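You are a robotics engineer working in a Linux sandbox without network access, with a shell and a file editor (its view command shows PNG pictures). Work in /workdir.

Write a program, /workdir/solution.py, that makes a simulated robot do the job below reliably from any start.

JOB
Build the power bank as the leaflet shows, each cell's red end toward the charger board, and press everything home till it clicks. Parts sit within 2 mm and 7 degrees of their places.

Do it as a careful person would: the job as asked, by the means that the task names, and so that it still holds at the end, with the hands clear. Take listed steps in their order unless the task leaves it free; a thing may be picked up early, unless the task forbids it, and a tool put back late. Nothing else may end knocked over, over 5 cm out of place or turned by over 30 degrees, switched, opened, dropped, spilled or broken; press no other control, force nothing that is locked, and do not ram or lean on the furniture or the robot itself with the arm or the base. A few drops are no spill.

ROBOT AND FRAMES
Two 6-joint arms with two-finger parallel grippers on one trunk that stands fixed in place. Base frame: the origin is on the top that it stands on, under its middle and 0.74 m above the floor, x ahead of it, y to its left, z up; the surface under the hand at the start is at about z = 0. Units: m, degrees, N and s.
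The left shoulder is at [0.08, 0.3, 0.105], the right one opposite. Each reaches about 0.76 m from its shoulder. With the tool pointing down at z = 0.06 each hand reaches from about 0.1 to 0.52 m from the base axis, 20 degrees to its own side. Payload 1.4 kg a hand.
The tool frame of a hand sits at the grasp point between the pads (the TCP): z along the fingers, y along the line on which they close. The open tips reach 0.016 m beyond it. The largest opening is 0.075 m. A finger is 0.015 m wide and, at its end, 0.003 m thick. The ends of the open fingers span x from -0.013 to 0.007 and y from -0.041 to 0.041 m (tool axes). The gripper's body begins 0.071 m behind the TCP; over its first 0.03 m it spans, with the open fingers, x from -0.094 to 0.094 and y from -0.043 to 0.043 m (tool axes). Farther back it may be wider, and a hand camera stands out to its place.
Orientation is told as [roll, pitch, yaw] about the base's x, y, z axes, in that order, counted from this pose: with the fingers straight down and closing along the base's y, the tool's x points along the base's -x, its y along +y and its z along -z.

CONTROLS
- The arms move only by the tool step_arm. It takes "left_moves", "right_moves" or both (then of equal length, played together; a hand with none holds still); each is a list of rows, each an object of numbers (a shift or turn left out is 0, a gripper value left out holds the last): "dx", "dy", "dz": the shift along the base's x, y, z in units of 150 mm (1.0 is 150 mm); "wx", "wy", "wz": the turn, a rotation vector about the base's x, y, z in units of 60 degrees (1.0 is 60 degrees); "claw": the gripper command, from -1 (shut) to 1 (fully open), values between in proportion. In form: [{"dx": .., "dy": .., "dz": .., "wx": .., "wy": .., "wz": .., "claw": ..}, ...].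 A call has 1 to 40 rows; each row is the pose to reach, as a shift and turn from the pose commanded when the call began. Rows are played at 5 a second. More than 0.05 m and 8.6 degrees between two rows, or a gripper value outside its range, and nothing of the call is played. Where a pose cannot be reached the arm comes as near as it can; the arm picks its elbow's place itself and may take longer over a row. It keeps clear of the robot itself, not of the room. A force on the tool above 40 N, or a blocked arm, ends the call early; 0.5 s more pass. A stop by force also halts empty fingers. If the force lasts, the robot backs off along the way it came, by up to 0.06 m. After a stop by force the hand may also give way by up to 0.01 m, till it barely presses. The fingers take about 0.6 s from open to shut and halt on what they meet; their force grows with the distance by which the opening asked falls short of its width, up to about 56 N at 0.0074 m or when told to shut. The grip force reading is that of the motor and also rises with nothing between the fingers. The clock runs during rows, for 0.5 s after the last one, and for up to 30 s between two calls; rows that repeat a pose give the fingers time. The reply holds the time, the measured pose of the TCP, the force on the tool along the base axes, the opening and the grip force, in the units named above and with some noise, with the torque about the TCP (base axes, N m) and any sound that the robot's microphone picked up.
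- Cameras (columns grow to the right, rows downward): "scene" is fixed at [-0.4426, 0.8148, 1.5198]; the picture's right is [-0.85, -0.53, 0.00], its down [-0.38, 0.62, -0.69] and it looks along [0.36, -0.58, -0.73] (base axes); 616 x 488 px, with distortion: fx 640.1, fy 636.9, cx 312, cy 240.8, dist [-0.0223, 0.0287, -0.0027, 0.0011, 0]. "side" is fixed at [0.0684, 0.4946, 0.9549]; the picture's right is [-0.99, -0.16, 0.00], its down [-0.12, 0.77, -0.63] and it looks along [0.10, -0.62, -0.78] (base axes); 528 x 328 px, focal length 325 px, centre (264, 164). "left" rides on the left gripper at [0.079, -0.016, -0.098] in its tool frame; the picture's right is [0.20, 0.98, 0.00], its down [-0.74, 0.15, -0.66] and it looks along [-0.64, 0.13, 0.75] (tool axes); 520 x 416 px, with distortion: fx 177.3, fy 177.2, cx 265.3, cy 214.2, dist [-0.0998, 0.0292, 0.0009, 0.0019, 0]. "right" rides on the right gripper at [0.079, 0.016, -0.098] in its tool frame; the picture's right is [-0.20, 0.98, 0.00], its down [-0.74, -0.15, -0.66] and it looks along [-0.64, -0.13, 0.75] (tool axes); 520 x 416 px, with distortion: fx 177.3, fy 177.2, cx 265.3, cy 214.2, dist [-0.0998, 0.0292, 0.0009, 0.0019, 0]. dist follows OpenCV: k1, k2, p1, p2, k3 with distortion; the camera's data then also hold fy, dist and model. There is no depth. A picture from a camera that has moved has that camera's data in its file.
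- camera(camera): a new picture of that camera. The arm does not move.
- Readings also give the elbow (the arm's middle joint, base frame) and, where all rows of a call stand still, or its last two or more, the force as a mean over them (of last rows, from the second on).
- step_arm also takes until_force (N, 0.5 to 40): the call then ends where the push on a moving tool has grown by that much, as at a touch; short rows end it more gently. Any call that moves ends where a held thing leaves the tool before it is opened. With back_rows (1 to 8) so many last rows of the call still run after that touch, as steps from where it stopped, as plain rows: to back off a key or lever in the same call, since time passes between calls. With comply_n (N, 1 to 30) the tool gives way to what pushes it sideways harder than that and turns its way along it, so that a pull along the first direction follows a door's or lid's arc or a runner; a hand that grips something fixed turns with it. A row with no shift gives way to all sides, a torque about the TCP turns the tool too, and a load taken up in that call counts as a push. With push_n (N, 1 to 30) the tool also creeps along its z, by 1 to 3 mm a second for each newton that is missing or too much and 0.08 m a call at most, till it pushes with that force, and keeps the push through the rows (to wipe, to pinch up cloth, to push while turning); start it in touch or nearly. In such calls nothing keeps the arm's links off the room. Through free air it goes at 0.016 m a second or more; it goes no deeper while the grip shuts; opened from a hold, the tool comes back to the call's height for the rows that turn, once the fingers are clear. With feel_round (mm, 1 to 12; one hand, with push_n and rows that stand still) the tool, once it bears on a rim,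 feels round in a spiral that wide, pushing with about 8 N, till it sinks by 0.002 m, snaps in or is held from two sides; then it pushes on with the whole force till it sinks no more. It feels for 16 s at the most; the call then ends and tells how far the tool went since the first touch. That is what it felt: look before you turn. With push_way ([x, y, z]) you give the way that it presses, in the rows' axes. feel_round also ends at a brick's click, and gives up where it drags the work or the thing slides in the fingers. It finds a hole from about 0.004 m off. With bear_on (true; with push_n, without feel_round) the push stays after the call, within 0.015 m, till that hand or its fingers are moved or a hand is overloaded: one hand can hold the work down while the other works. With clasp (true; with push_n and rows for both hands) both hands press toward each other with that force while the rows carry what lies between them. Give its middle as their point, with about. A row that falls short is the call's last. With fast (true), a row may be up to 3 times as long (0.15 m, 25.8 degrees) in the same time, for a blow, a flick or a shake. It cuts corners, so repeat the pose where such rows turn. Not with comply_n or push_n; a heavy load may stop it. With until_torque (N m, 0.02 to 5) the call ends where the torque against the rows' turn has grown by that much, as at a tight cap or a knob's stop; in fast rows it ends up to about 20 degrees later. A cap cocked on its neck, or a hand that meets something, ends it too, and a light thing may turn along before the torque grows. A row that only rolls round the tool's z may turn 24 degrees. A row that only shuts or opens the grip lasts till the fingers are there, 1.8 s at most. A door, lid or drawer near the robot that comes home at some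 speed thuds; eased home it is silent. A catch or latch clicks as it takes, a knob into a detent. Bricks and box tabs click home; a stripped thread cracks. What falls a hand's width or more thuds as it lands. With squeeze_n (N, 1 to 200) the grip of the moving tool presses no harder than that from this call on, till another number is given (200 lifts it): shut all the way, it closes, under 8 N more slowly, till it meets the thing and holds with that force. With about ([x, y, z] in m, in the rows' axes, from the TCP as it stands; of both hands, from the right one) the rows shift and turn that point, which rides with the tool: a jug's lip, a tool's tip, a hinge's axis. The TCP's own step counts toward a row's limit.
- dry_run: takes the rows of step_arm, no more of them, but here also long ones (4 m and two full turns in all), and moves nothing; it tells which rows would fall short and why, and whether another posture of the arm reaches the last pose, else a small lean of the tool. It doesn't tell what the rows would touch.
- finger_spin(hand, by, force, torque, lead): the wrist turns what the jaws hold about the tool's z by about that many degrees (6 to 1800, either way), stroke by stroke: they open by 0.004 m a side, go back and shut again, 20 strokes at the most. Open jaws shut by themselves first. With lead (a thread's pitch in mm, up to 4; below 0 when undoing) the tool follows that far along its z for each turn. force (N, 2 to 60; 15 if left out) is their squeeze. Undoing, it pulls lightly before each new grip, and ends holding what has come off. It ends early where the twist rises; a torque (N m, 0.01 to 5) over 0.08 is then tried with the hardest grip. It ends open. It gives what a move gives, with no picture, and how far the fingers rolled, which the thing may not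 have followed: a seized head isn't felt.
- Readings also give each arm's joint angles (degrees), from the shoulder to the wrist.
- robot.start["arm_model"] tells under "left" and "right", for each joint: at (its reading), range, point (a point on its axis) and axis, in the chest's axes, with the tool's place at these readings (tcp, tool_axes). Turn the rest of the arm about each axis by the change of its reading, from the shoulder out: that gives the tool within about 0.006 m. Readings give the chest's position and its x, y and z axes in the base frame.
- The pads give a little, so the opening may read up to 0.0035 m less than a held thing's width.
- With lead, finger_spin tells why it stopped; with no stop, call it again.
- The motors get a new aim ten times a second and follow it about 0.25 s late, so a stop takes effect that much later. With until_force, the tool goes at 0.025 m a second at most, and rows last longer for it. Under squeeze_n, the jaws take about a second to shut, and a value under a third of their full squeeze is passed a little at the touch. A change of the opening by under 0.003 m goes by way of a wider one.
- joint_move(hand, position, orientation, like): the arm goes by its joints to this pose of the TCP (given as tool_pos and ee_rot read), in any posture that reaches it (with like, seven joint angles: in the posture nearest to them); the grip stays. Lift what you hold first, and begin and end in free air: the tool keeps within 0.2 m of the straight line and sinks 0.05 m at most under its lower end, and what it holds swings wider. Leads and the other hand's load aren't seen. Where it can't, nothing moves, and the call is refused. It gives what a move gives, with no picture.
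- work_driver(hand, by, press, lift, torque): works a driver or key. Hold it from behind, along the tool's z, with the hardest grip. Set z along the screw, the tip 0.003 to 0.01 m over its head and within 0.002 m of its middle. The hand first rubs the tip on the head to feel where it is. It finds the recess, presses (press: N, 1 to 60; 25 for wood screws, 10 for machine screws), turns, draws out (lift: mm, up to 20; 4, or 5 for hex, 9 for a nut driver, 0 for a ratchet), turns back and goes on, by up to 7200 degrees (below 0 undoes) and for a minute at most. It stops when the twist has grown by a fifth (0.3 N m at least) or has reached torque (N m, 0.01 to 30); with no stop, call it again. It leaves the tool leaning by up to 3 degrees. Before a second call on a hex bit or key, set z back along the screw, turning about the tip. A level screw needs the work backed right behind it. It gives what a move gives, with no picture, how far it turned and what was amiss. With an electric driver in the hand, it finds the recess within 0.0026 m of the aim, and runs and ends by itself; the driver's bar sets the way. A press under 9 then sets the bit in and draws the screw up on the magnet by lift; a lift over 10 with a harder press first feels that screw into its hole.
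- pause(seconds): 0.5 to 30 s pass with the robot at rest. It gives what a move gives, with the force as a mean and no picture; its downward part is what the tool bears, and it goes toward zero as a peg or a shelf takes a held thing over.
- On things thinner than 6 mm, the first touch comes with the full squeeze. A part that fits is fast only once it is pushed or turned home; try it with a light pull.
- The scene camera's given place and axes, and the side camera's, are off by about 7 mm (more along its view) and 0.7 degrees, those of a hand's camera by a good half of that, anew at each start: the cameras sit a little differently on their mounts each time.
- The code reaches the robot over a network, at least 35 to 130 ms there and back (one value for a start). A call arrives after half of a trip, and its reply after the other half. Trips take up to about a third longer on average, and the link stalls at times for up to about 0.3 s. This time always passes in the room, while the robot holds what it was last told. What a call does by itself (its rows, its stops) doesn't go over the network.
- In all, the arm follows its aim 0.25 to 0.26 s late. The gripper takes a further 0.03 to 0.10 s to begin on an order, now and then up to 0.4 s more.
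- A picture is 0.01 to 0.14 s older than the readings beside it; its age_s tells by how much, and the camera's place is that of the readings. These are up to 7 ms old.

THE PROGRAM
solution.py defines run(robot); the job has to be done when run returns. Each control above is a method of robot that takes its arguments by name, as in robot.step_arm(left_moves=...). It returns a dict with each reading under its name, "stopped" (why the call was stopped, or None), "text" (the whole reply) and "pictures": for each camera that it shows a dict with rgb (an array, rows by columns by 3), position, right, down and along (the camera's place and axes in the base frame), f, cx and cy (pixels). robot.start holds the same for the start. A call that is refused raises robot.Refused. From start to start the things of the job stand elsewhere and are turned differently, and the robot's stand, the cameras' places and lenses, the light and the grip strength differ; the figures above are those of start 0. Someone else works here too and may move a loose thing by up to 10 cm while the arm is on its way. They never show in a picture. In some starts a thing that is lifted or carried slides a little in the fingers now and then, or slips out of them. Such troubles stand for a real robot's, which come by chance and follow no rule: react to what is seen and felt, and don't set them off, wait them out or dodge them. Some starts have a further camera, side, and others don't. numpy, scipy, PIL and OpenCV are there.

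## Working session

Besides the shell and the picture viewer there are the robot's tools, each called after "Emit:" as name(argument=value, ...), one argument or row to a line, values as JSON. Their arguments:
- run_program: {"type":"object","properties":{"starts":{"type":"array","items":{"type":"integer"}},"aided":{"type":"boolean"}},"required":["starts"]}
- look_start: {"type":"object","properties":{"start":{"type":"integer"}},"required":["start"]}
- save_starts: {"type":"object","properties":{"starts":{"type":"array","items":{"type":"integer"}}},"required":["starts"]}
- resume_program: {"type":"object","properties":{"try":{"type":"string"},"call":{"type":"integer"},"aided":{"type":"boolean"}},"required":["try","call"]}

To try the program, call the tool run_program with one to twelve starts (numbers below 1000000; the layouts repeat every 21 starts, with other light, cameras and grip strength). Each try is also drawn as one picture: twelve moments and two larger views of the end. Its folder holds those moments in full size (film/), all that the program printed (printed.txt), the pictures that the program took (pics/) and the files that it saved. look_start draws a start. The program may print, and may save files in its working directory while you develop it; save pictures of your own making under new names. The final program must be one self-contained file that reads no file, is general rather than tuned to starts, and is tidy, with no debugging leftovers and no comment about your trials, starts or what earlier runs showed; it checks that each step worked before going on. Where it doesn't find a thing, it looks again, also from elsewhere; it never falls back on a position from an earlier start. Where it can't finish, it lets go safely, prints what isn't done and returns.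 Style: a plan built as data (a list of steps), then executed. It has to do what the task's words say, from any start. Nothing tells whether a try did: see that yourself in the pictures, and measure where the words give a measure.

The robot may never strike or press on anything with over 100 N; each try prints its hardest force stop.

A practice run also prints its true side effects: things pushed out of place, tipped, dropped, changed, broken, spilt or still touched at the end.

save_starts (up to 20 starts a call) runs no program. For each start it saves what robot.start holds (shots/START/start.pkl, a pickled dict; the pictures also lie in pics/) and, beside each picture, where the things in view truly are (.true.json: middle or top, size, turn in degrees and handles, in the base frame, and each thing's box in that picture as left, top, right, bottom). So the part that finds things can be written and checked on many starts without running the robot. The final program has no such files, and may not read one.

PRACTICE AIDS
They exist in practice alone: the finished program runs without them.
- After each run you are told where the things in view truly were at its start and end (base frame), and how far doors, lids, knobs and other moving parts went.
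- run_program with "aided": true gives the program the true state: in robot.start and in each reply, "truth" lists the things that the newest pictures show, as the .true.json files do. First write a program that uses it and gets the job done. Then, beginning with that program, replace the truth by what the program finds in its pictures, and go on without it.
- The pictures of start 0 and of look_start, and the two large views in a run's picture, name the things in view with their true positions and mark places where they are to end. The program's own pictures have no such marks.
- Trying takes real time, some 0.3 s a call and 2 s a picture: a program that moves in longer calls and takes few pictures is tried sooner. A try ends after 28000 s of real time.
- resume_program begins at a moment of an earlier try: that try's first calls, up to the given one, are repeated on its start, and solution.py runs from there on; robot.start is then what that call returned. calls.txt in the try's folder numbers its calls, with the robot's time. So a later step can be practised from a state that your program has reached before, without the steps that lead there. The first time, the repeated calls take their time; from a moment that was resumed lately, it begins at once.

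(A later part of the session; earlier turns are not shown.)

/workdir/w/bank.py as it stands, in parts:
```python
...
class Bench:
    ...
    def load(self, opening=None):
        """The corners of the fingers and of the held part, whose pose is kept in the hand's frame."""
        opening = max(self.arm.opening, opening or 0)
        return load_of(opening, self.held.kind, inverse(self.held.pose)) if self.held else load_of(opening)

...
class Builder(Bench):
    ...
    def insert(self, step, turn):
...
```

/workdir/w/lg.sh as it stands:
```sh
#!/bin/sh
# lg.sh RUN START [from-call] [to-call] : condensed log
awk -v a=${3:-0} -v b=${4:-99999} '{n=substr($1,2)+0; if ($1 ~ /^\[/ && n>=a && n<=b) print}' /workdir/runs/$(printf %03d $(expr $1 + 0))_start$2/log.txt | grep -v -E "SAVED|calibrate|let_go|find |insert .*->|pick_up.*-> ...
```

Emit:
run_program(
  starts=[140,141,142,143,144,145,146,147,148,149,150,151],
  aided=true,
)

```text
start 140: the program ran to its end; ended at 633 s after 402 calls; force stops 0; side effects: none; picture: runs/051_start140/film.png
truly, at the start (base frame, m): white bank shell middle [0.282, -0.311, 0.012], turned -86.0 degrees; red contact strip middle [0.368, -0.119, 0.014], turned 4.0 degrees; yellow contact strip middle [0.414, -0.115, 0.014], turned 4.0 degrees; black contact strip middle [0.46, -0.112, 0.014], turned 4.0 degrees; charger board middle [0.281, -0.1, 0.018], turned -86.0 degrees; level display middle [0.15, -0.347, 0.008], turned 166.0 degrees; blue button cap middle [0.276, -0.464, 0.013], turned -12.0 degrees; round green cell middle [0.491, -0.592, 0.009], turned -89.0 degrees; round green cell middle [0.117, -0.528, 0.009], turned 92.0 degrees; round green cell middle [0.297, -0.603, 0.009], turned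 -175.0 degrees; round green cell middle [0.189, -0.42, 0.009], turned 39.0 degrees; round green cell middle [0.149, -0.431, 0.009], turned -118.0 degrees; round green cell middle [0.457, -0.471, 0.014], turned 103.0 degrees; orange cell strap middle [0.199, -0.667, 0.013], turned -76.0 degrees; orange cell strap middle [0.296, -0.642, 0.013], turned -76.0 degrees; blue bank lid middle [0.388, -0.321, 0.019], turned -97.0 degrees
truly, at the end (base frame, m): white bank shell middle [0.282, -0.311, 0.012], turned -86.0 degrees; red contact strip middle [0.368, -0.119, 0.014], turned 4.0 degrees; yellow contact strip middle [0.414, -0.115, 0.014], turned 4.0 degrees; black contact strip middle [0.46, -0.112, 0.014], turned 4.0 degrees; charger board middle [0.281, -0.1, 0.018], turned -86.0 degrees; level display middle [0.15, -0.347, 0.008], turned 166.0 degrees; blue button cap middle [0.276, -0.464, 0.013], turned -12.0 degrees; round green cell middle [0.491, -0.592, 0.009], turned -89.0 degrees; round green cell middle [0.297, -0.603, 0.009], turned -175.0 degrees; round green cell middle [0.189, -0.42, 0.009], turned 39.0 degrees; round green cell middle [0.149, -0.431, 0.009], turned -118.0 degrees; round green cell middle [0.457, -0.471, 0.014], turned 103.0 degrees; orange cell strap middle [0.057, -0.545, 0.003], turned -3.0 degrees; orange cell strap middle [0.296, -0.642, 0.013], turned -76.0 degrees; blue bank lid middle [0.388, -0.321, 0.019], turned -97.0 degrees; teal back cover middle [0.42, 0.24, 0.018], turned -90.0 degrees
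layout 14 strap /workdir/runs/051_start140
first strap: the held thing left the tool
first strap: the strap has moved
first strap: the grip on the strap failed
first strap: the grip on the strap failed
first strap: the grip on the strap failed
first strap: the grip on the strap failed
first strap: stopped in row 4 (right hand): the held thing left the tool; the commanded pose is now the measured one
first strap: stopped in row 4 (right hand): the held thing left the tool; the commanded pose is now the measured one
first strap: stopped in row 3 (right hand): the held thing left the tool; the commanded pose is now the measured one
first strap: stopped in row 3 (right hand): the held thing left the tool; the commanded pose is now the measured one
first strap: stopped in row 3 (right hand): the held thing left the tool; the commanded pose is now the measured one
first strap: stopped in row 3 (right hand): the held thing left the tool; the commanded pose is now the measured one
calls 402 sim 633 real 518 cpu 109

start 141: the program ran to its end; ended at 664 s after 392 calls; force stops 0; side effects: none; picture: runs/051_start141/film.png
truly, at the start (base frame, m): white bank shell middle [0.29, -0.206, 0.012], turned -89.0 degrees; red contact strip middle [0.339, -0.027, 0.014], turned 3.0 degrees; yellow contact strip middle [0.385, -0.025, 0.014], turned 3.0 degrees; black contact strip middle [0.431, -0.022, 0.014], turned 3.0 degrees; charger board middle [0.251, -0.007, 0.018], turned -87.0 degrees; level display middle [0.194, -0.151, 0.008], turned -171.0 degrees; blue button cap middle [0.473, -0.053, 0.008], turned 88.0 degrees; round green cell middle [0.17, -0.569, 0.009], turned 134.0 degrees; round green cell middle [0.155, -0.05, 0.009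], turned 82.0 degrees; round green cell middle [0.311, -0.322, 0.009], turned -145.0 degrees; round green cell middle [0.192, -0.31, 0.009], turned -151.0 degrees; round green cell middle [0.491, -0.402, 0.009], turned 110.0 degrees; round green cell middle [0.489, -0.52, 0.009], turned -102.0 degrees; orange cell strap middle [0.271, -0.546, 0.013], turned -110.0 degrees; orange cell strap middle [0.366, -0.579, 0.013], turned -110.0 degrees; blue bank lid middle [0.415, -0.217, 0.019], turned -112.0 degrees
truly, at the end (base frame, m): white bank shell middle [0.289, -0.204, 0.012], turned -89.0 degrees; red contact strip middle [0.339, -0.027, 0.014], turned 3.0 degrees; yellow contact strip middle [0.385, -0.025, 0.014], turned 3.0 degrees; black contact strip middle [0.431, -0.022, 0.014], turned 3.0 degrees; charger board middle [0.251, -0.007, 0.018], turned -87.0 degrees; level display middle [0.194, -0.151, 0.008], turned -171.0 degrees; blue button cap middle [0.473, -0.053, 0.008], turned 88.0 degrees; round green cell middle [0.17, -0.569, 0.009], turned 134.0 degrees; round green cell middle [0.155, -0.05, 0.009], turned 82.0 degrees; round green cell middle [0.311, -0.322, 0.009], turned -145.0 degrees; round green cell middle [0.192, -0.31, 0.009], turned -151.0 degrees; round green cell middle [0.491, -0.402, 0.009], turned 110.0 degrees; round green cell middle [0.489, -0.52, 0.009], turned -102.0 degrees; orange cell strap middle [0.29, -0.253, 0.021], turned -89.0 degrees; orange cell strap middle [0.289, -0.183, 0.021], turned -90.0 degrees; blue bank lid middle [0.415, -0.217, 0.019], turned -112.0 degrees
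layout 15 strap /workdir/runs/051_start141
first strap: the held thing left the tool
first strap: stopped in row 4 (right hand): the held thing left the tool; the commanded pose is now the measured one
first strap: stopped in row 1 (right hand): the held thing left the tool; the commanded pose is now the measured one
first strap: the grip on the strap failed
first strap: the grip on the strap failed
first strap: stopped in row 4 (right hand): the held thing left the tool; the commanded pose is now the measured one
calls 392 sim 664 real 508 cpu 93

start 142: the program ran to its end; ended at 855 s after 485 calls; force stops 0; side effects: none; picture: runs/051_start142/film.png
truly, at the start (base frame, m): white bank shell middle [0.24, -0.282, 0.012], turned 0.0 degrees; red contact strip middle [0.32, -0.114, 0.014], turned -13.0 degrees; yellow contact strip middle [0.365, -0.124, 0.014], turned -13.0 degrees; black contact strip middle [0.41, -0.134, 0.014], turned -13.0 degrees; charger board middle [0.242, -0.07, 0.018], turned -103.0 degrees; blue button cap middle [0.27, -0.373, 0.008], turned -59.0 degrees; round green cell middle [0.236, -0.545, 0.014], turned 73.0 degrees; round green cell middle [0.127, -0.68, 0.009], turned -12.0 degrees; round green cell middle [0.303, -0.379, 0.009], turned -87.0 degrees; round green cell middle [0.482, -0.343, 0.009], turned 82.0 degrees; round green cell middle [0.515, -0.638, 0.009], turned -139.0 degrees; round green cell middle [0.114, -0.518, 0.009], turned 163.0 degrees; orange cell strap middle [0.246, -0.679, 0.013], turned -75.0 degrees; orange cell strap middle [0.342, -0.653, 0.013], turned -75.0 degrees; blue bank lid middle [0.404, -0.316, 0.019], turned -90.0 degrees; teal back cover middle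 [0.42, 0.24, 0.018], turned -90.0 degrees
truly, at the end (base frame, m): white bank shell middle [0.237, -0.284, 0.012], turned 1.0 degrees; red contact strip middle [0.331, -0.115, 0.014], turned -14.0 degrees; yellow contact strip middle [0.375, -0.126, 0.014], turned -14.0 degrees; black contact strip middle [0.421, -0.138, 0.014], turned -14.0 degrees; charger board middle [0.262, -0.077, 0.018], turned -92.0 degrees; level display middle [0.169, -0.466, 0.008], turned -97.0 degrees; blue button cap middle [0.27, -0.373, 0.008], turned -59.0 degrees; round green cell middle [0.236, -0.545, 0.014], turned 73.0 degrees; round green cell middle [0.127, -0.68, 0.009], turned -12.0 degrees; round green cell middle [0.303, -0.379, 0.009], turned -87.0 degrees; round green cell middle [0.482, -0.343, 0.009], turned 82.0 degrees; round green cell middle [0.515, -0.638, 0.009], turned -139.0 degrees; round green cell middle [0.114, -0.518, 0.009], turned 163.0 degrees; orange cell strap middle [0.286, -0.283, 0.021], turned 1.0 degrees; orange cell strap middle [0.216, -0.284, 0.021], turned 0.0 degrees; blue bank lid middle [0.404, -0.316, 0.019], turned -90.0 degrees
layout 16 strap /workdir/runs/051_start142
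first strap: the held thing left the tool
first strap: the grip on the strap failed
first strap: the grip on the strap failed
first strap: the held thing left the tool
first strap: the held thing left the tool
first strap: stopped in row 4 (right hand): the held thing left the tool; the commanded pose is now the measured one
calls 485 sim 854 real 685 cpu 152

start 143: the program ran to its end; ended at 709 s after 426 calls; force stops 0; side effects: none; picture: runs/051_start143/film.png
truly, at the start (base frame, m): white bank shell middle [0.266, -0.328, 0.012], turned -82.0 degrees; red contact strip middle [0.337, -0.143, 0.014], turned -4.0 degrees; yellow contact strip middle [0.383, -0.147, 0.014], turned -4.0 degrees; black contact strip middle [0.429, -0.15, 0.014], turned -4.0 degrees; charger board middle [0.253, -0.112, 0.018], turned -94.0 degrees; level display middle [0.301, -0.041, 0.008], turned 9.0 degrees; blue button cap middle [0.428, -0.031, 0.008], turned -155.0 degrees; round green cell middle [0.477, -0.489, 0.012], turned -128.0 degrees; round green cell middle [0.147, -0.424, 0.009], turned -89.0 degrees; round green cell middle [0.39, -0.476, 0.016], turned -33.0 degrees; round green cell middle [0.169, -0.34, 0.009], turned -142.0 degrees; round green cell middle [0.493, -0.59, 0.009], turned 94.0 degrees; round green cell middle [0.133, -0.519, 0.009], turned -65.0 degrees; orange cell strap middle [0.307, -0.644, 0.013], turned -92.0 degrees; orange cell strap middle [0.407, -0.647, 0.013], turned -92.0 degrees; blue bank lid middle [0.392, -0.332, 0.019], turned -98.0 degrees
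truly, at the end (base frame, m): white bank shell middle [0.265, -0.328, 0.012], turned -81.0 degrees; red contact strip middle [0.337, -0.143, 0.014], turned -4.0 degrees; yellow contact strip middle [0.383, -0.147, 0.014], turned -4.0 degrees; black contact strip middle [0.429, -0.15, 0.014], turned -4.0 degrees; charger board middle [0.253, -0.112, 0.018], turned -94.0 degrees; level display middle [0.301, -0.041, 0.008], turned 9.0 degrees; blue button cap middle [0.428, -0.031, 0.008], turned -155.0 degrees; round green cell middle [0.477, -0.489, 0.012], turned -128.0 degrees; round green cell middle [0.147, -0.424, 0.009], turned -89.0 degrees; round green cell middle [0.39, -0.476, 0.016], turned -33.0 degrees; round green cell middle [0.169, -0.34, 0.009], turned -142.0 degrees; round green cell middle [0.493, -0.59, 0.009], turned 94.0 degrees; round green cell middle [0.162, -0.49, 0.009], turned -51.0 degrees; orange cell strap middle [0.272, -0.377, 0.021], turned -82.0 degrees; orange cell strap middle [0.26, -0.307, 0.021], turned -78.0 degrees; blue bank lid middle [0.392, -0.332, 0.019], turned -98.0 degrees
layout 17 strap /workdir/runs/051_start143
first strap: the held thing left the tool
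first strap: the grip on the strap failed
first strap: the grip on the strap failed
first strap: the grip on the strap failed
first strap: the grip on the strap failed
first strap: stopped in row 4 (right hand): the held thing left the tool; the commanded pose is now the measured one
calls 426 sim 708 real 606 cpu 122

start 144: the program ran to its end; ended at 314 s after 217 calls; force stops 0; side effects: none; picture: runs/051_start144/film.png
truly, at the start (base frame, m): white bank shell middle [0.281, -0.307, 0.012], turned -105.0 degrees; red contact strip middle [0.352, -0.098, 0.014], turned -1.0 degrees; yellow contact strip middle [0.398, -0.099, 0.014], turned -1.0 degrees; black contact strip middle [0.444, -0.1, 0.014], turned -1.0 degrees; charger board middle [0.266, -0.071, 0.018], turned -91.0 degrees; level display middle [0.155, -0.14, 0.008], turned -140.0 degrees; blue button cap middle [0.496, -0.161, 0.008], turned 101.0 degrees; round green cell middle [0.258, -0.48, 0.015], turned 12.0 degrees; round green cell middle [0.151, -0.362, 0.009], turned 167.0 degrees; round green cell middle [0.135, -0.59, 0.009], turned 119.0 degrees; round green cell middle [0.335, -0.617, 0.009], turned 176.0 degrees; round green cell middle [0.448, -0.561, 0.014], turned -81.0 degrees; round green cell middle [0.146, -0.431, 0.009], turned 13.0 degrees; orange cell strap middle [0.264, -0.639, 0.013], turned -112.0 degrees; orange cell strap middle [0.357, -0.676, 0.013], turned -112.0 degrees; blue bank lid middle [0.408, -0.311, 0.019], turned -100.0 degrees
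truly, at the end (base frame, m): white bank shell middle [0.041, -0.543, 0.012], turned 45.0 degrees; red contact strip middle [0.352, -0.098, 0.014], turned -1.0 degrees; yellow contact strip middle [0.398, -0.099, 0.014], turned -1.0 degrees; black contact strip middle [0.444, -0.1, 0.014], turned -1.0 degrees; charger board middle [-0.011, -0.595, 0.013], turned 45.0 degrees; level display middle [0.155, -0.14, 0.008], turned -140.0 degrees; round green cell middle [0.258, -0.48, 0.015], turned 12.0 degrees; round green cell middle [0.151, -0.362, 0.009], turned 167.0 degrees; round green cell middle [0.138, -0.588, 0.009], turned 119.0 degrees; round green cell middle [0.335, -0.617, 0.009], turned 176.0 degrees; round green cell middle [0.448, -0.561, 0.014], turned -81.0 degrees; round green cell middle [0.146, -0.431, 0.009], turned 13.0 degrees; orange cell strap middle [0.264, -0.639, 0.013], turned -112.0 degrees; orange cell strap middle [0.357, -0.676, 0.013], turned -112.0 degrees; blue bank lid middle [0.408, -0.311, 0.019], turned -100.0 degrees; teal back cover middle [0.42, 0.24, 0.018], turned -90.0 degrees
layout 18 shell /workdir/runs/051_start144
charger board: the held thing left the tool
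calls 217 sim 314 real 288 cpu 31

start 145: the program ran to its end; ended at 266 s after 206 calls; force stops 0; side effects: none; picture: runs/051_start145/film.png
truly, at the start (base frame, m): white bank shell middle [0.222, -0.244, 0.012], turned -88.0 degrees; red contact strip middle [0.293, -0.054, 0.014], turned -6.0 degrees; yellow contact strip middle [0.339, -0.058, 0.014], turned -6.0 degrees; black contact strip middle [0.384, -0.063, 0.014], turned -6.0 degrees; charger board middle [0.21, -0.02, 0.018], turned -96.0 degrees; level display middle [0.165, -0.368, 0.008], turned -84.0 degrees; blue button cap middle [0.126, -0.204, 0.008], turned 29.0 degrees; round green cell middle [0.059, -0.506, 0.009], turned -58.0 degrees; round green cell middle [0.283, -0.629, 0.009], turned -140.0 degrees; round green cell middle [0.386, -0.43, 0.016], turned 44.0 degrees; round green cell middle [0.422, -0.619, 0.009], turned 147.0 degrees; round green cell middle [0.125, -0.627, 0.009], turned -32.0 degrees; round green cell middle [0.427, -0.183, 0.009], turned -102.0 degrees; orange cell strap middle [0.215, -0.566, 0.013], turned -90.0 degrees; orange cell strap middle [0.315, -0.566, 0.013], turned -90.0 degrees; blue bank lid middle [0.345, -0.267, 0.019], turned -96.0 degrees
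truly, at the end (base frame, m): white bank shell middle [0.237, -0.244, 0.012], turned -91.0 degrees; red contact strip middle [0.293, -0.054, 0.014], turned -6.0 degrees; yellow contact strip middle [0.339, -0.058, 0.014], turned -6.0 degrees; black contact strip middle [0.384, -0.063, 0.014], turned -6.0 degrees; charger board middle [0.239, -0.171, 0.013], turned -91.0 degrees; level display middle [0.165, -0.368, 0.008], turned -84.0 degrees; blue button cap middle [0.227, -0.176, 0.02], turned 47.0 degrees; round green cell middle [0.058, -0.507, 0.009], turned -58.0 degrees; round green cell middle [0.283, -0.629, 0.009], turned -140.0 degrees; round green cell middle [0.386, -0.43, 0.016], turned 44.0 degrees; round green cell middle [0.422, -0.619, 0.009], turned 147.0 degrees; round green cell middle [0.125, -0.627, 0.009], turned -32.0 degrees; round green cell middle [0.427, -0.183, 0.009], turned -102.0 degrees; orange cell strap middle [0.215, -0.566, 0.013], turned -90.0 degrees; orange cell strap middle [0.315, -0.566, 0.013], turned -90.0 degrees; blue bank lid middle [0.345, -0.267, 0.019], turned -96.0 degrees
layout 19 shell /workdir/runs/051_start145
charger board: the held thing left the tool
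calls 206 sim 266 real 260 cpu 25

start 146: the program ran to its end; ended at 287 s after 206 calls; force stops 0; side effects: none; picture: runs/051_start146/film.png
truly, at the start (base frame, m): white bank shell middle [0.211, -0.249, 0.012], turned 106.0 degrees; red contact strip middle [0.293, -0.031, 0.014], turned 1.0 degrees; yellow contact strip middle [0.339, -0.03, 0.014], turned 1.0 degrees; black contact strip middle [0.385, -0.029, 0.014], turned 1.0 degrees; charger board middle [0.207, -0.007, 0.018], turned -89.0 degrees; level display middle [0.472, -0.052, 0.008], turned 118.0 degrees; blue button cap middle [0.366, -0.342, 0.008], turned 69.0 degrees; round green cell middle [0.502, -0.497, 0.009], turned 105.0 degrees; round green cell middle [0.232, -0.431, 0.014], turned 178.0 degrees; round green cell middle [0.11, -0.501, 0.009], turned 83.0 degrees; round green cell middle [0.336, -0.593, 0.009], turned 132.0 degrees; round green cell middle [0.309, -0.306, 0.009], turned -66.0 degrees; round green cell middle [0.478, -0.302, 0.009], turned 107.0 degrees; orange cell strap middle [0.237, -0.519, 0.013], turned -92.0 degrees; orange cell strap middle [0.337, -0.522, 0.013], turned -92.0 degrees; blue bank lid middle [0.4, -0.226, 0.019], turned -92.0 degrees
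truly, at the end (base frame, m): white bank shell middle [0.23, -0.222, 0.012], turned 90.0 degrees; red contact strip middle [0.293, -0.031, 0.014], turned 1.0 degrees; yellow contact strip middle [0.339, -0.03, 0.014], turned 1.0 degrees; black contact strip middle [0.385, -0.029, 0.014], turned 1.0 degrees; charger board middle [0.23, -0.296, 0.013], turned 90.0 degrees; level display middle [0.472, -0.052, 0.008], turned 118.0 degrees; blue button cap middle [0.242, -0.29, 0.02], turned 111.0 degrees; round green cell middle [0.502, -0.497, 0.009], turned 105.0 degrees; round green cell middle [0.232, -0.431, 0.014], turned 178.0 degrees; round green cell middle [0.11, -0.501, 0.009], turned 83.0 degrees; round green cell middle [0.336, -0.593, 0.009], turned 132.0 degrees; round green cell middle [0.309, -0.306, 0.009], turned -66.0 degrees; round green cell middle [0.478, -0.302, 0.009], turned 107.0 degrees; orange cell strap middle [0.237, -0.519, 0.013], turned -92.0 degrees; orange cell strap middle [0.337, -0.522, 0.013], turned -92.0 degrees; blue bank lid middle [0.4, -0.226, 0.019], turned -92.0 degrees
layout 20 shell /workdir/runs/051_start146
charger board: the held thing left the tool
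calls 206 sim 287 real 269 cpu 25

start 147: the program ran to its end; ended at 1538 s after 945 calls; force stops 0; side effects: none; picture: runs/051_start147/film.png
truly, at the start (base frame, m): white bank shell middle [0.074, -0.51, 0.012], turned -72.0 degrees; red contact strip middle [0.348, -0.13, 0.014], turned 0.0 degrees; yellow contact strip middle [0.394, -0.13, 0.014], turned 0.0 degrees; black contact strip middle [0.44, -0.13, 0.014], turned 0.0 degrees; charger board middle [0.262, -0.105, 0.018], turned -90.0 degrees; level display middle [0.151, -0.166, 0.008], turned -163.0 degrees; blue button cap middle [0.545, -0.113, 0.008], turned -172.0 degrees; round green cell middle [0.27, -0.403, 0.009], turned 147.0 degrees; round green cell middle [0.206, -0.309, 0.009], turned 144.0 degrees; round green cell middle [0.383, -0.472, 0.014], turned 108.0 degrees; round green cell middle [0.276, -0.266, 0.009], turned -79.0 degrees; round green cell middle [0.189, -0.379, 0.009], turned 141.0 degrees; round green cell middle [0.504, -0.622, 0.009], turned 11.0 degrees; orange cell strap middle [0.2, -0.623, 0.013], turned -89.0 degrees; orange cell strap middle [0.3, -0.621, 0.013], turned -89.0 degrees; blue bank lid middle [0.394, -0.313, 0.019], turned -89.0 degrees
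truly, at the end (base frame, m): white bank shell middle [0.071, -0.515, 0.012], turned -15.0 degrees; charger board middle [0.0, -0.496, 0.013], turned -15.0 degrees; blue button cap middle [0.002, -0.509, 0.02], turned -10.0 degrees; round green cell middle [0.119, -0.528, 0.013], turned -15.0 degrees; round green cell middle [0.113, -0.549, 0.013], turned -15.0 degrees; round green cell middle [0.045, -0.531, 0.013], turned -15.0 degrees; blue bank lid middle [0.071, -0.515, 0.024], turned -15.0 degrees; teal back cover middle [0.42, 0.24, 0.018], turned -90.0 degrees; blue parts rest middle [0.42, 0.24, 0.01], turned -90.0 degrees; open handset middle [0.29, 0.24, 0.014], turned -90.0 degrees; blue parts rest middle [0.34, 0.425, 0.007], turned -90.0 degrees; black parts rest middle [0.339, -0.13, 0.007], turned -90.0 degrees; phone leaflet middle [0.619, 0.24, 0.133], turned -90.0 degrees; coin motor middle [0.42, 0.085, 0.015], turned -90.0 degrees; black loudspeaker middle [0.338, 0.085, 0.013], turned -90.0 degrees; orange-tipped battery middle [0.255, 0.055, 0.016], turned 90.0 degrees
layout 0 natural /workdir/runs/051_start147
charger board: the board does not go in
calls 945 sim 1538 real 1034 cpu 82

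start 148: the program ran to its end; ended at 1460 s after 977 calls; force stops 0; side effects: none; picture: runs/051_start148/film.png
truly, at the start (base frame, m): white bank shell middle [0.216, -0.326, 0.012], turned -2.0 degrees; red contact strip middle [0.348, -0.13, 0.014], turned 0.0 degrees; yellow contact strip middle [0.394, -0.13, 0.014], turned 0.0 degrees; black contact strip middle [0.44, -0.13, 0.014], turned 0.0 degrees; charger board middle [0.262, -0.105, 0.018], turned -90.0 degrees; level display middle [0.323, -0.06, 0.008], turned -97.0 degrees; blue button cap middle [0.125, -0.176, 0.008], turned 156.0 degrees; round green cell middle [0.093, -0.445, 0.009], turned 35.0 degrees; round green cell middle [0.334, -0.675, 0.009], turned 170.0 degrees; round green cell middle [0.19, -0.415, 0.009], turned -48.0 degrees; round green cell middle [0.396, -0.519, 0.014], turned 27.0 degrees; round green cell middle [0.459, -0.478, 0.014], turned 165.0 degrees; round green cell middle [0.493, -0.558, 0.009], turned -94.0 degrees; orange cell strap middle [0.313, -0.614, 0.013], turned -92.0 degrees; orange cell strap middle [0.413, -0.618, 0.013], turned -92.0 degrees; blue bank lid middle [0.405, -0.315, 0.019], turned -98.0 degrees
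truly, at the end (base frame, m): white bank shell middle [0.238, -0.298, 0.012], turned -74.0 degrees; red contact strip middle [0.223, -0.244, 0.012], turned -74.0 degrees; yellow contact strip middle [0.243, -0.311, 0.012], turned -73.0 degrees; black contact strip middle [0.262, -0.379, 0.012], turned -74.0 degrees; charger board middle [0.218, -0.227, 0.013], turned -73.0 degrees; level display middle [0.221, -0.226, 0.017], turned -73.0 degrees; blue button cap middle [0.208, -0.236, 0.02], turned 124.0 degrees; round green cell middle [0.273, -0.339, 0.013], turned -73.0 degrees; round green cell middle [0.254, -0.271, 0.013], turned -73.0 degrees; round green cell middle [0.211, -0.284, 0.013], turned -74.0 degrees; round green cell middle [0.231, -0.351, 0.013], turned -74.0 degrees; round green cell middle [0.252, -0.345, 0.013], turned -74.0 degrees; blue bank lid middle [0.238, -0.298, 0.024], turned -74.0 degrees; teal back cover middle [0.42, 0.24, 0.018], turned -90.0 degrees; blue parts rest middle [0.42, 0.24, 0.01], turned -90.0 degrees; open handset middle [0.29, 0.24, 0.014], turned -90.0 degrees
layout 1 natural /workdir/runs/051_start148
middle cell of the second row: the cell has moved
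calls 977 sim 1460 real 1036 cpu 112

start 149: the program ran to its end; ended at 1262 s after 883 calls; force stops 0; side effects: none; picture: runs/051_start149/film.png
truly, at the start (base frame, m): white bank shell middle [0.247, -0.271, 0.012], turned -89.0 degrees; red contact strip middle [0.253, -0.044, 0.014], turned 1.0 degrees; yellow contact strip middle [0.299, -0.043, 0.014], turned 1.0 degrees; black contact strip middle [0.345, -0.043, 0.014], turned 1.0 degrees; charger board middle [0.166, -0.021, 0.018], turned -89.0 degrees; level display middle [0.415, -0.142, 0.008], turned 178.0 degrees; round green cell middle [0.118, -0.192, 0.009], turned -61.0 degrees; round green cell middle [0.214, -0.45, 0.015], turned -151.0 degrees; round green cell middle [0.496, -0.564, 0.009], turned -113.0 degrees; round green cell middle [0.28, -0.455, 0.014], turned -91.0 degrees; round green cell middle [0.215, -0.631, 0.009], turned -155.0 degrees; round green cell middle [0.076, -0.574, 0.009], turned -35.0 degrees; orange cell strap middle [0.186, -0.57, 0.013], turned -87.0 degrees; orange cell strap middle [0.286, -0.564, 0.013], turned -87.0 degrees; blue bank lid middle [0.361, -0.284, 0.019], turned -91.0 degrees; teal back cover middle [0.37, 0.29, 0.018], turned -90.0 degrees
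truly, at the end (base frame, m): white bank shell middle [0.245, -0.266, 0.012], turned -87.0 degrees; red contact strip middle [0.242, -0.21, 0.012], turned -87.0 degrees; yellow contact strip middle [0.245, -0.279, 0.012], turned -87.0 degrees; black contact strip middle [0.248, -0.35, 0.012], turned -87.0 degrees; charger board middle [0.241, -0.192, 0.013], turned -87.0 degrees; level display middle [0.244, -0.192, 0.017], turned 92.0 degrees; blue button cap middle [0.23, -0.198, 0.02], turned 108.0 degrees; round green cell middle [0.109, -0.261, 0.009], turned 63.0 degrees; round green cell middle [0.222, -0.246, 0.013], turned -87.0 degrees; round green cell middle [0.244, -0.245, 0.013], turned -87.0 degrees; round green cell middle [0.247, -0.315, 0.013], turned -87.0 degrees; round green cell middle [0.225, -0.316, 0.013], turned -87.0 degrees; round green cell middle [0.266, -0.244, 0.013], turned -87.0 degrees; orange cell strap middle [0.186, -0.57, 0.013], turned -87.0 degrees; orange cell strap middle [0.286, -0.564, 0.013], turned -87.0 degrees; blue bank lid middle [0.361, -0.284, 0.019], turned -91.0 degrees
layout 2 natural /workdir/runs/051_start149
button cap: the cap does not go in
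left cell of the second row: no cell is to be seen within reach
left cell of the second row: no cell is to be seen within reach
left cell of the second row: no cell is to be seen within reach
calls 883 sim 1262 real 1272 cpu 441

start 150: the program ran to its end; ended at 1465 s after 986 calls; force stops 0; side effects: none; picture: runs/051_start150/film.png
truly, at the start (base frame, m): white bank shell middle [0.277, -0.269, 0.012], turned -93.0 degrees; red contact strip middle [0.372, -0.088, 0.014], turned -3.0 degrees; yellow contact strip middle [0.418, -0.09, 0.014], turned -3.0 degrees; black contact strip middle [0.464, -0.092, 0.014], turned -3.0 degrees; charger board middle [0.287, -0.058, 0.018], turned -93.0 degrees; level display middle [0.171, -0.196, 0.008], turned -69.0 degrees; round green cell middle [0.094, -0.557, 0.009], turned 144.0 degrees; round green cell middle [0.13, -0.381, 0.009], turned 90.0 degrees; round green cell middle [0.353, -0.549, 0.014], turned -155.0 degrees; round green cell middle [0.416, -0.503, 0.014], turned -7.0 degrees; round green cell middle [0.188, -0.672, 0.009], turned 12.0 degrees; round green cell middle [0.435, -0.622, 0.009], turned 137.0 degrees; orange cell strap middle [0.257, -0.611, 0.013], turned -93.0 degrees; orange cell strap middle [0.357, -0.616, 0.013], turned -93.0 degrees; blue bank lid middle [0.413, -0.32, 0.019], turned -83.0 degrees; teal back cover middle [0.42, 0.24, 0.018], turned -90.0 degrees
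truly, at the end (base frame, m): white bank shell middle [0.274, -0.259, 0.012], turned -92.0 degrees; red contact strip middle [0.276, -0.203, 0.012], turned -92.0 degrees; yellow contact strip middle [0.273, -0.273, 0.012], turned -92.0 degrees; black contact strip middle [0.271, -0.343, 0.012], turned -92.0 degrees; charger board middle [0.277, -0.186, 0.013], turned -92.0 degrees; level display middle [0.28, -0.186, 0.017], turned -92.0 degrees; round green cell middle [0.25, -0.307, 0.013], turned -92.0 degrees; round green cell middle [0.253, -0.237, 0.013], turned -92.0 degrees; round green cell middle [0.275, -0.238, 0.013], turned -92.0 degrees; round green cell middle [0.297, -0.239, 0.013], turned -92.0 degrees; orange cell strap middle [0.275, -0.238, 0.021], turned -92.0 degrees; blue bank lid middle [0.274, -0.259, 0.024], turned -92.0 degrees; teal back cover middle [0.42, 0.24, 0.018], turned -90.0 degrees; blue parts rest middle [0.42, 0.24, 0.01], turned -90.0 degrees; open handset middle [0.29, 0.24, 0.014], turned -90.0 degrees; blue parts rest middle [0.34, 0.425, 0.007], turned -90.0 degrees
layout 3 natural /workdir/runs/051_start150
button cap: the cap does not go in
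calls 986 sim 1465 real 1035 cpu 97

start 151: the program ran to its end; ended at 1206 s after 818 calls; force stops 0; side effects: none; picture: runs/051_start151/film.png
truly, at the start (base frame, m): white bank shell middle [0.28, -0.32, 0.012], turned -90.0 degrees; red contact strip middle [0.32, -0.115, 0.014], turned -3.0 degrees; yellow contact strip middle [0.366, -0.117, 0.014], turned -3.0 degrees; black contact strip middle [0.412, -0.12, 0.014], turned -3.0 degrees; charger board middle [0.236, -0.086, 0.018], turned -93.0 degrees; level display middle [0.145, -0.237, 0.008], turned -154.0 degrees; round green cell middle [0.346, -0.541, 0.014], turned -59.0 degrees; round green cell middle [0.15, -0.597, 0.009], turned -33.0 degrees; round green cell middle [0.139, -0.423, 0.009], turned -158.0 degrees; round green cell middle [0.142, -0.504, 0.009], turned -101.0 degrees; round green cell middle [0.456, -0.628, 0.009], turned 88.0 degrees; round green cell middle [0.426, -0.537, 0.014], turned 130.0 degrees; orange cell strap middle [0.271, -0.62, 0.013], turned -93.0 degrees; orange cell strap middle [0.371, -0.626, 0.013], turned -93.0 degrees; blue bank lid middle [0.373, -0.343, 0.019], turned -91.0 degrees; teal back cover middle [0.42, 0.24, 0.018], turned -90.0 degrees
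truly, at the end (base frame, m): white bank shell middle [0.278, -0.316, 0.012], turned -90.0 degrees; red contact strip middle [0.279, -0.26, 0.012], turned -91.0 degrees; yellow contact strip middle [0.279, -0.33, 0.012], turned -90.0 degrees; black contact strip middle [0.278, -0.4, 0.012], turned -91.0 degrees; charger board middle [0.279, -0.243, 0.013], turned -91.0 degrees; level display middle [0.282, -0.243, 0.017], turned 90.0 degrees; blue button cap middle [0.268, -0.248, 0.02], turned -24.0 degrees; round green cell middle [0.279, -0.295, 0.013], turned -91.0 degrees; round green cell middle [0.257, -0.295, 0.013], turned -90.0 degrees; round green cell middle [0.278, -0.365, 0.013], turned -91.0 degrees; round green cell middle [0.256, -0.365, 0.013], turned -90.0 degrees; orange cell strap middle [0.279, -0.295, 0.021], turned -90.0 degrees; blue bank lid middle [0.278, -0.316, 0.024], turned -91.0 degrees; teal back cover middle [0.42, 0.24, 0.018], turned -90.0 degrees; blue parts rest middle [0.42, 0.24, 0.01], turned -90.0 degrees; open handset middle [0.29, 0.24, 0.014], turned -90.0 degrees
layout 4 natural /workdir/runs/051_start151
calls 818 sim 1206 real 848 cpu 77
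```

```bash
cd /workdir; W=420 python w/sum.py 51
```

```text
== start 140 steps 0 calls 401 sim 633
  ..97:the held thing left the tool; 116:the strap has moved; 128:gone; 162:put_down; 185:the grip on the strap failed; 207:the grip on the strap failed; 231:the grip on the strap failed; 253:the grip on the strap failed; 275:STOP the held thing left the tool; the comma; 297:STOP the held thing left the tool; the comma; 320:STOP the held thing left the tool; the comma; 344:STOP the held thing left the
== start 141 steps 2 calls 391 sim 664
  1 first strap: 93:the held thing left the tool; 128:put_down; 150:STOP the held thing left the tool; the comma; 171:STOP the held thing left the tool; the comma; 194:the grip on the strap failed; 216:the grip on the strap failed; 240:STOP the held thing left the tool; the comma; 275:put_down; 304:put_down
== start 142 steps 2 calls 484 sim 854
  1 first strap: 95:the held thing left the tool; 107:gone; 134:the grip on the strap failed; 165:the grip on the strap failed; 200:the held thing left the tool; 231:the held thing left the tool; 265:put_down; 285:STOP the held thing left the tool; the comma; 316:put_down; 347:put_down; 379:put_down
== start 143 steps 2 calls 425 sim 708
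  1 first strap: 97:the held thing left the tool; 129:put_down; 157:the grip on the strap failed; 180:the grip on the strap failed; 202:the grip on the strap failed; 226:the grip on the strap failed; 250:STOP the held thing left the tool; the comma; 280:put_down; 310:put_down; 339:put_down
== start 144 steps 2 calls 216 sim 314
  1 charger board: 78:find_shell; 92:the held thing left the tool; 98:find_shell; 115:put_down
== start 145 steps 2 calls 205 sim 266
  1 charger board: 78:find_shell; 92:the held thing left the tool; 103:put_down
== start 146 steps 2 calls 205 sim 287
  1 charger board: 76:find_shell; 90:the held thing left the tool; 102:put_down
== start 147 steps 15 calls 944 sim 1538
  1 charger board: 80:find_shell; 99:put_down; 130:the board does not go in
== start 148 steps 15 calls 976 sim 1460
  1 charger board: 79:find_shell; 96:put_down
  10 middle cell: 582:the cell has moved; 593:gone
  11 right cell: 669:put_down
  12 left cell: 759:put_down
== start 149 steps 11 calls 882 sim 1262
  2 button cap: 154:the cap does not go in
  7 middle cell: 398:gone
  ..687:no cell is to be seen within reach; 770:no cell is to be seen within reach; 877:no cell is to be seen within reach; FAILED
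== start 150 steps 15 calls 985 sim 1465
  2 button cap: 154:the cap does not go in
  15 lid shell: 921:examine
== start 151 steps 15 calls 817 sim 1206
  9 left cell: 467:gone
```

```bash
cd /workdir; W=200 sh w/lg.sh 51 149 560 900 | grep -v -E "^[0-9]+ +\?\? dry" | head -90
```

```text
563 close_in Fit(P(275.0,-457.7,14.6 h-91.6 t0.1) s0.92 v1.00)
566 make_up P(275.0,-457.7,12.1 h88.4 t0.1) 1.60 err [0.1 0.46 0.18] F [-1.7 0.2 0.4]
567 grip 0 15 17.5
573 sight_held v573 True s0.92 v0.65) held P(0.1,0.0,-1.8 h180.0 t0.3) EST (48.8,1.0,52.8) y0 t8 TRUE (48.1,0.5,53.0) y0 t22 foot38
576 sight_held v576 True s0.90 v0.65) held P(0.1,0.0,-1.9 h180.0 t0.1) EST (47.4,0.6,37.2) y-0 t8 TRUE (45.1,0.6,38.0) y0 t22 foot22
578 sight_held v578 True s0.90 v0.65) held P(0.1,0.0,-2.0 h180.0 t0.1) EST (47.5,0.3,37.3) y0 t8 TRUE (45.0,-0.4,38.0) y0 t22 foot22
581 sight_held v581 True s0.92 v0.65) held P(0.1,0.0,-2.0 h180.0 t0.2) EST (46.9,1.0,36.6) y-0 t8 TRUE (45.1,0.6,37.0) y0 t23 foot21
584 sight_held v584 True s0.92 v0.65) held P(0.1,0.0,-2.1 h180.0 t0.3) EST (47.7,0.6,36.9) y0 t8 TRUE (46.0,-0.4,37.0) y0 t22 foot22
587 sight_held v587 True s0.95 v0.66) held P(0.2,0.0,-2.1 h180.0 t0.3) EST (46.6,-0.6,37.1) y0 t8 TRUE (46.0,-1.4,38.0) y0 t23 foot22
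593 sight_held v593 True s0.85 v0.58) held P(0.1,0.0,-2.2 h180.0 t0.3) EST (51.0,0.0,18.8) y-0 t8 TRUE (49.0,-0.6,19.0) y0 t23 foot3
594 grip 22.00 22.2
596 seems_placed middle cell -> True 
600 !! None ['heard: snap']
600 push 8 err [-0.56 -2.02 -0.09] F [0. 0.1 9.2]
602 press middle cell (0 0 9) -> True 
603 STATE middle cell
603 choose_shell right cell 
609 fused flat(2) (v606 v609) False -> (1.77 Fit(P(208.6,-634.2,10.0 h-155.7 t0.1) s0.94 v1.00)) 
609 locate Fit(P(208.6,-634.2,10.0 h-155.7 t0.1) s0.94 v1.00) EST (365.4,-48.8,10.4) y-68 t0 TRUE (362.9,-49.1,9.0) y-68 t0 foot0
612 choose right cell Pick(P(-0.0,0.5,-2.4 h-0.0 t12.0) y180 w18 o30 ())) 
617 close_in Fit(P(209.3,-633.5,10.1 h-155.7 t0.1) s0.96 v1.00)
618 make_up P(209.5,-634.0,7.7 h-155.7 t12.0) 1.60 err [0.91 1.02 0.82] F [-1.1 0.4 0.1]
619 grip 0 15 17.5
620 glide P(209.5,-634.0,19.7 h-155.7 t12.0) err [-1.01 2.03 -2.39] F [ 0.9 -0.8 -0.5]
625 sight_held v625 True s0.83 v0.61) held P(0.6,0.0,-2.5 h-0.0 t3.4) EST (48.2,-20.8,57.0) y-0 t11 TRUE (47.9,-21.5,56.0) y-1 t14 foot41
628 sight_held v628 True s0.79 v0.72) held P(0.8,0.0,-2.1 h-0.0 t2.9) EST (46.4,-23.1,37.3) y-0 t8 TRUE (43.8,-23.3,38.0) y0 t13 foot24
631 sight_held v631 True s0.76 v0.74) held P(0.8,0.0,-2.4 h-0.0 t0.9) EST (45.7,-22.0,38.5) y-0 t4 TRUE (44.8,-23.4,39.0) y0 t13 foot26
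635 sight_held v635 True s0.82 v0.63) held P(0.7,0.0,-2.4 h-0.0 t1.0) EST (51.4,-22.8,30.2) y-0 t8 TRUE (50.8,-23.7,31.0) y0 t15 foot16
636 grip 22.00 22.3
638 seems_placed right cell -> True 
641 push 4 err [-0.87 2.38 -1.08] F [1.6 0.4 1.1]
642 !! None ['heard: snap']
642 push 8 err [-1.45 2.28 -1.19] F [ 1.9 -0.3 5.8]
644 press right cell (0 0 9) -> True 
645 STATE right cell
645 choose_shell left cell 
687 MISHAP no cell is to be seen within reach
688 grip 17.80 18.2
689 recover 
689 choose_shell left cell 
707 fused flat(3) (v695 v698 v701 v704 v707) True -> (2.70 Fit(P(104.7,-262.3,9.8 h62.4 t0.1) s0.99 v1.00)) 
707 fused flat(3) (v695 v698 v701 v704 v707) True -> (2.68 Fit(P(104.7,-262.2,9.8 h62.5 t0.1) s0.99 v1.00)) 
707 fused flat(3) (v695 v698 v701 v704 v707) True -> (2.68 Fit(P(104.7,-262.2,9.8 h62.5 t0.1) s0.98 v1.00)) 
707 fused flat(3) (v695 v698 v701 v704 v707) True -> (2.70 Fit(P(104.7,-262.2,9.8 h62.5 t0.1) s0.91 v1.00)) 
707 fused askew(3) (v695 v698 v701 v704 v707) True -> (2.23 Fit(P(104.8,-262.3,10.2 h62.4 t0.5) s0.99 v1.00)) 
707 fused askew(3) (v695 v698 v701 v704 v707) True -> (2.25 Fit(P(104.8,-262.3,10.1 h62.5 t0.4) s0.99 v1.00)) 
707 locate Fit(P(104.7,-262.3,9.8 h62.4 t0.1) s0.99 v1.00) EST (-11.0,-134.9,9.2) y150 t0 TRUE (-12.1,-135.6,9.0) y150 t66 foot-3
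728 rake cell@P(104.7,-262.3,9.8 h62.4 t0.1) left cell -> False 
770 MISHAP no cell is to be seen within reach
771 grip 17.80 18.0
772 recover 
772 choose_shell left cell 
820 fused flat(3) (v808 v811 v814 v817 v820) True -> (2.15 Fit(P(104.4,-262.1,9.8 h62.6 t0.1) s0.92 v1.00)) 
820 fused flat(3) (v808 v811 v814 v817 v820) True -> (2.18 Fit(P(104.4,-262.2,9.8 h62.6 t0.1) s0.92 v1.00)) 
820 fused flat(3) (v808 v811 v814 v817 v820) True -> (2.15 Fit(P(104.4,-262.1,9.8 h62.6 t0.1) s0.92 v1.00)) 
820 fused flat(3) (v808 v811 v814 v817 v820) True -> (2.15 Fit(P(104.4,-262.2,9.8 h62.6 t0.1) s0.92 v1.00)) 
820 fused askew(3) (v808 v811 v814 v817 v820) True -> (1.79 Fit(P(104.5,-262.2,10.1 h62.6 t0.3) s0.93 v1.00)) 
820 fused askew(3) (v808 v811 v814 v817 v820) True -> (1.79 Fit(P(104.4,-262.1,10.1 h62.6 t0.3) s0.93 v1.00)) 
820 locate Fit(P(104.4,-262.2,9.8 h62.6 t0.1) s0.92 v1.00) EST (-11.1,-135.2,9.2) y150 t0 TRUE (-12.1,-135.6,9.0) y150 t66 foot-3
841 rake cell@P(104.4,-262.2,9.8 h62.6 t0.1) left cell -> False 
877 MISHAP no cell is to be seen within reach
878 grip 18.40 18.3
879 recover 
879 STEP FAILED left cell the left cell of the second row could not be put in
882 stand_clear 
```

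```bash
cd /workdir; W=200 sh w/lg.sh 51 149 380 420 | grep -v -E "^[0-9]+ +\?\? dry" | head -30; cd w; python - <<'E'
import pickle,glob,sys
sys.path.insert(0,'/workdir/w')
from bank import *
last=None
for f in sorted(glob.glob('/workdir/runs/051_start149/v*.pkl'),key=lambda f:int(f.split('/v')[-1][:-4])):
    v=pickle.load(open(f,'rb'))
    c=[t for t in v.truth or [] if 'green cell' in t['name'] and t['centre'][0]<0.15 and t['centre'][1]>-0.35]
    s=[(t['centre'],t['yaw']) for t in c]
    if s and s!=last: print(v.n,s,np.round(v.hand[:3,3])); last=s
E
python show.py 51_149 695,701 @105,-262,10,120 raw
```

```text
381 press black strip (-5 20 17) -> True 
382 seems_placed black strip -> True 
388 press black strip (-5 -20 17) -> True 
389 STATE black strip
389 choose_shell middle cell 
398 locate None 
404 fused flat(2) (v401 v404) False -> (1.79 Fit(P(104.6,-261.5,9.7 h62.6 t0.2) s0.94 v1.00)) 
404 locate Fit(P(104.6,-261.5,9.7 h62.6 t0.2) s0.94 v1.00) EST (-13.2,-135.9,10.3) y150 t0 TRUE (-14.1,-135.4,9.0) y150 t66 foot-3
3 [([0.118, -0.192, 0.009], -61.0)] [ 202. -162.  110.]
124 [([0.109, -0.261, 0.009], 63.0)] [ 111. -142.   54.]
```

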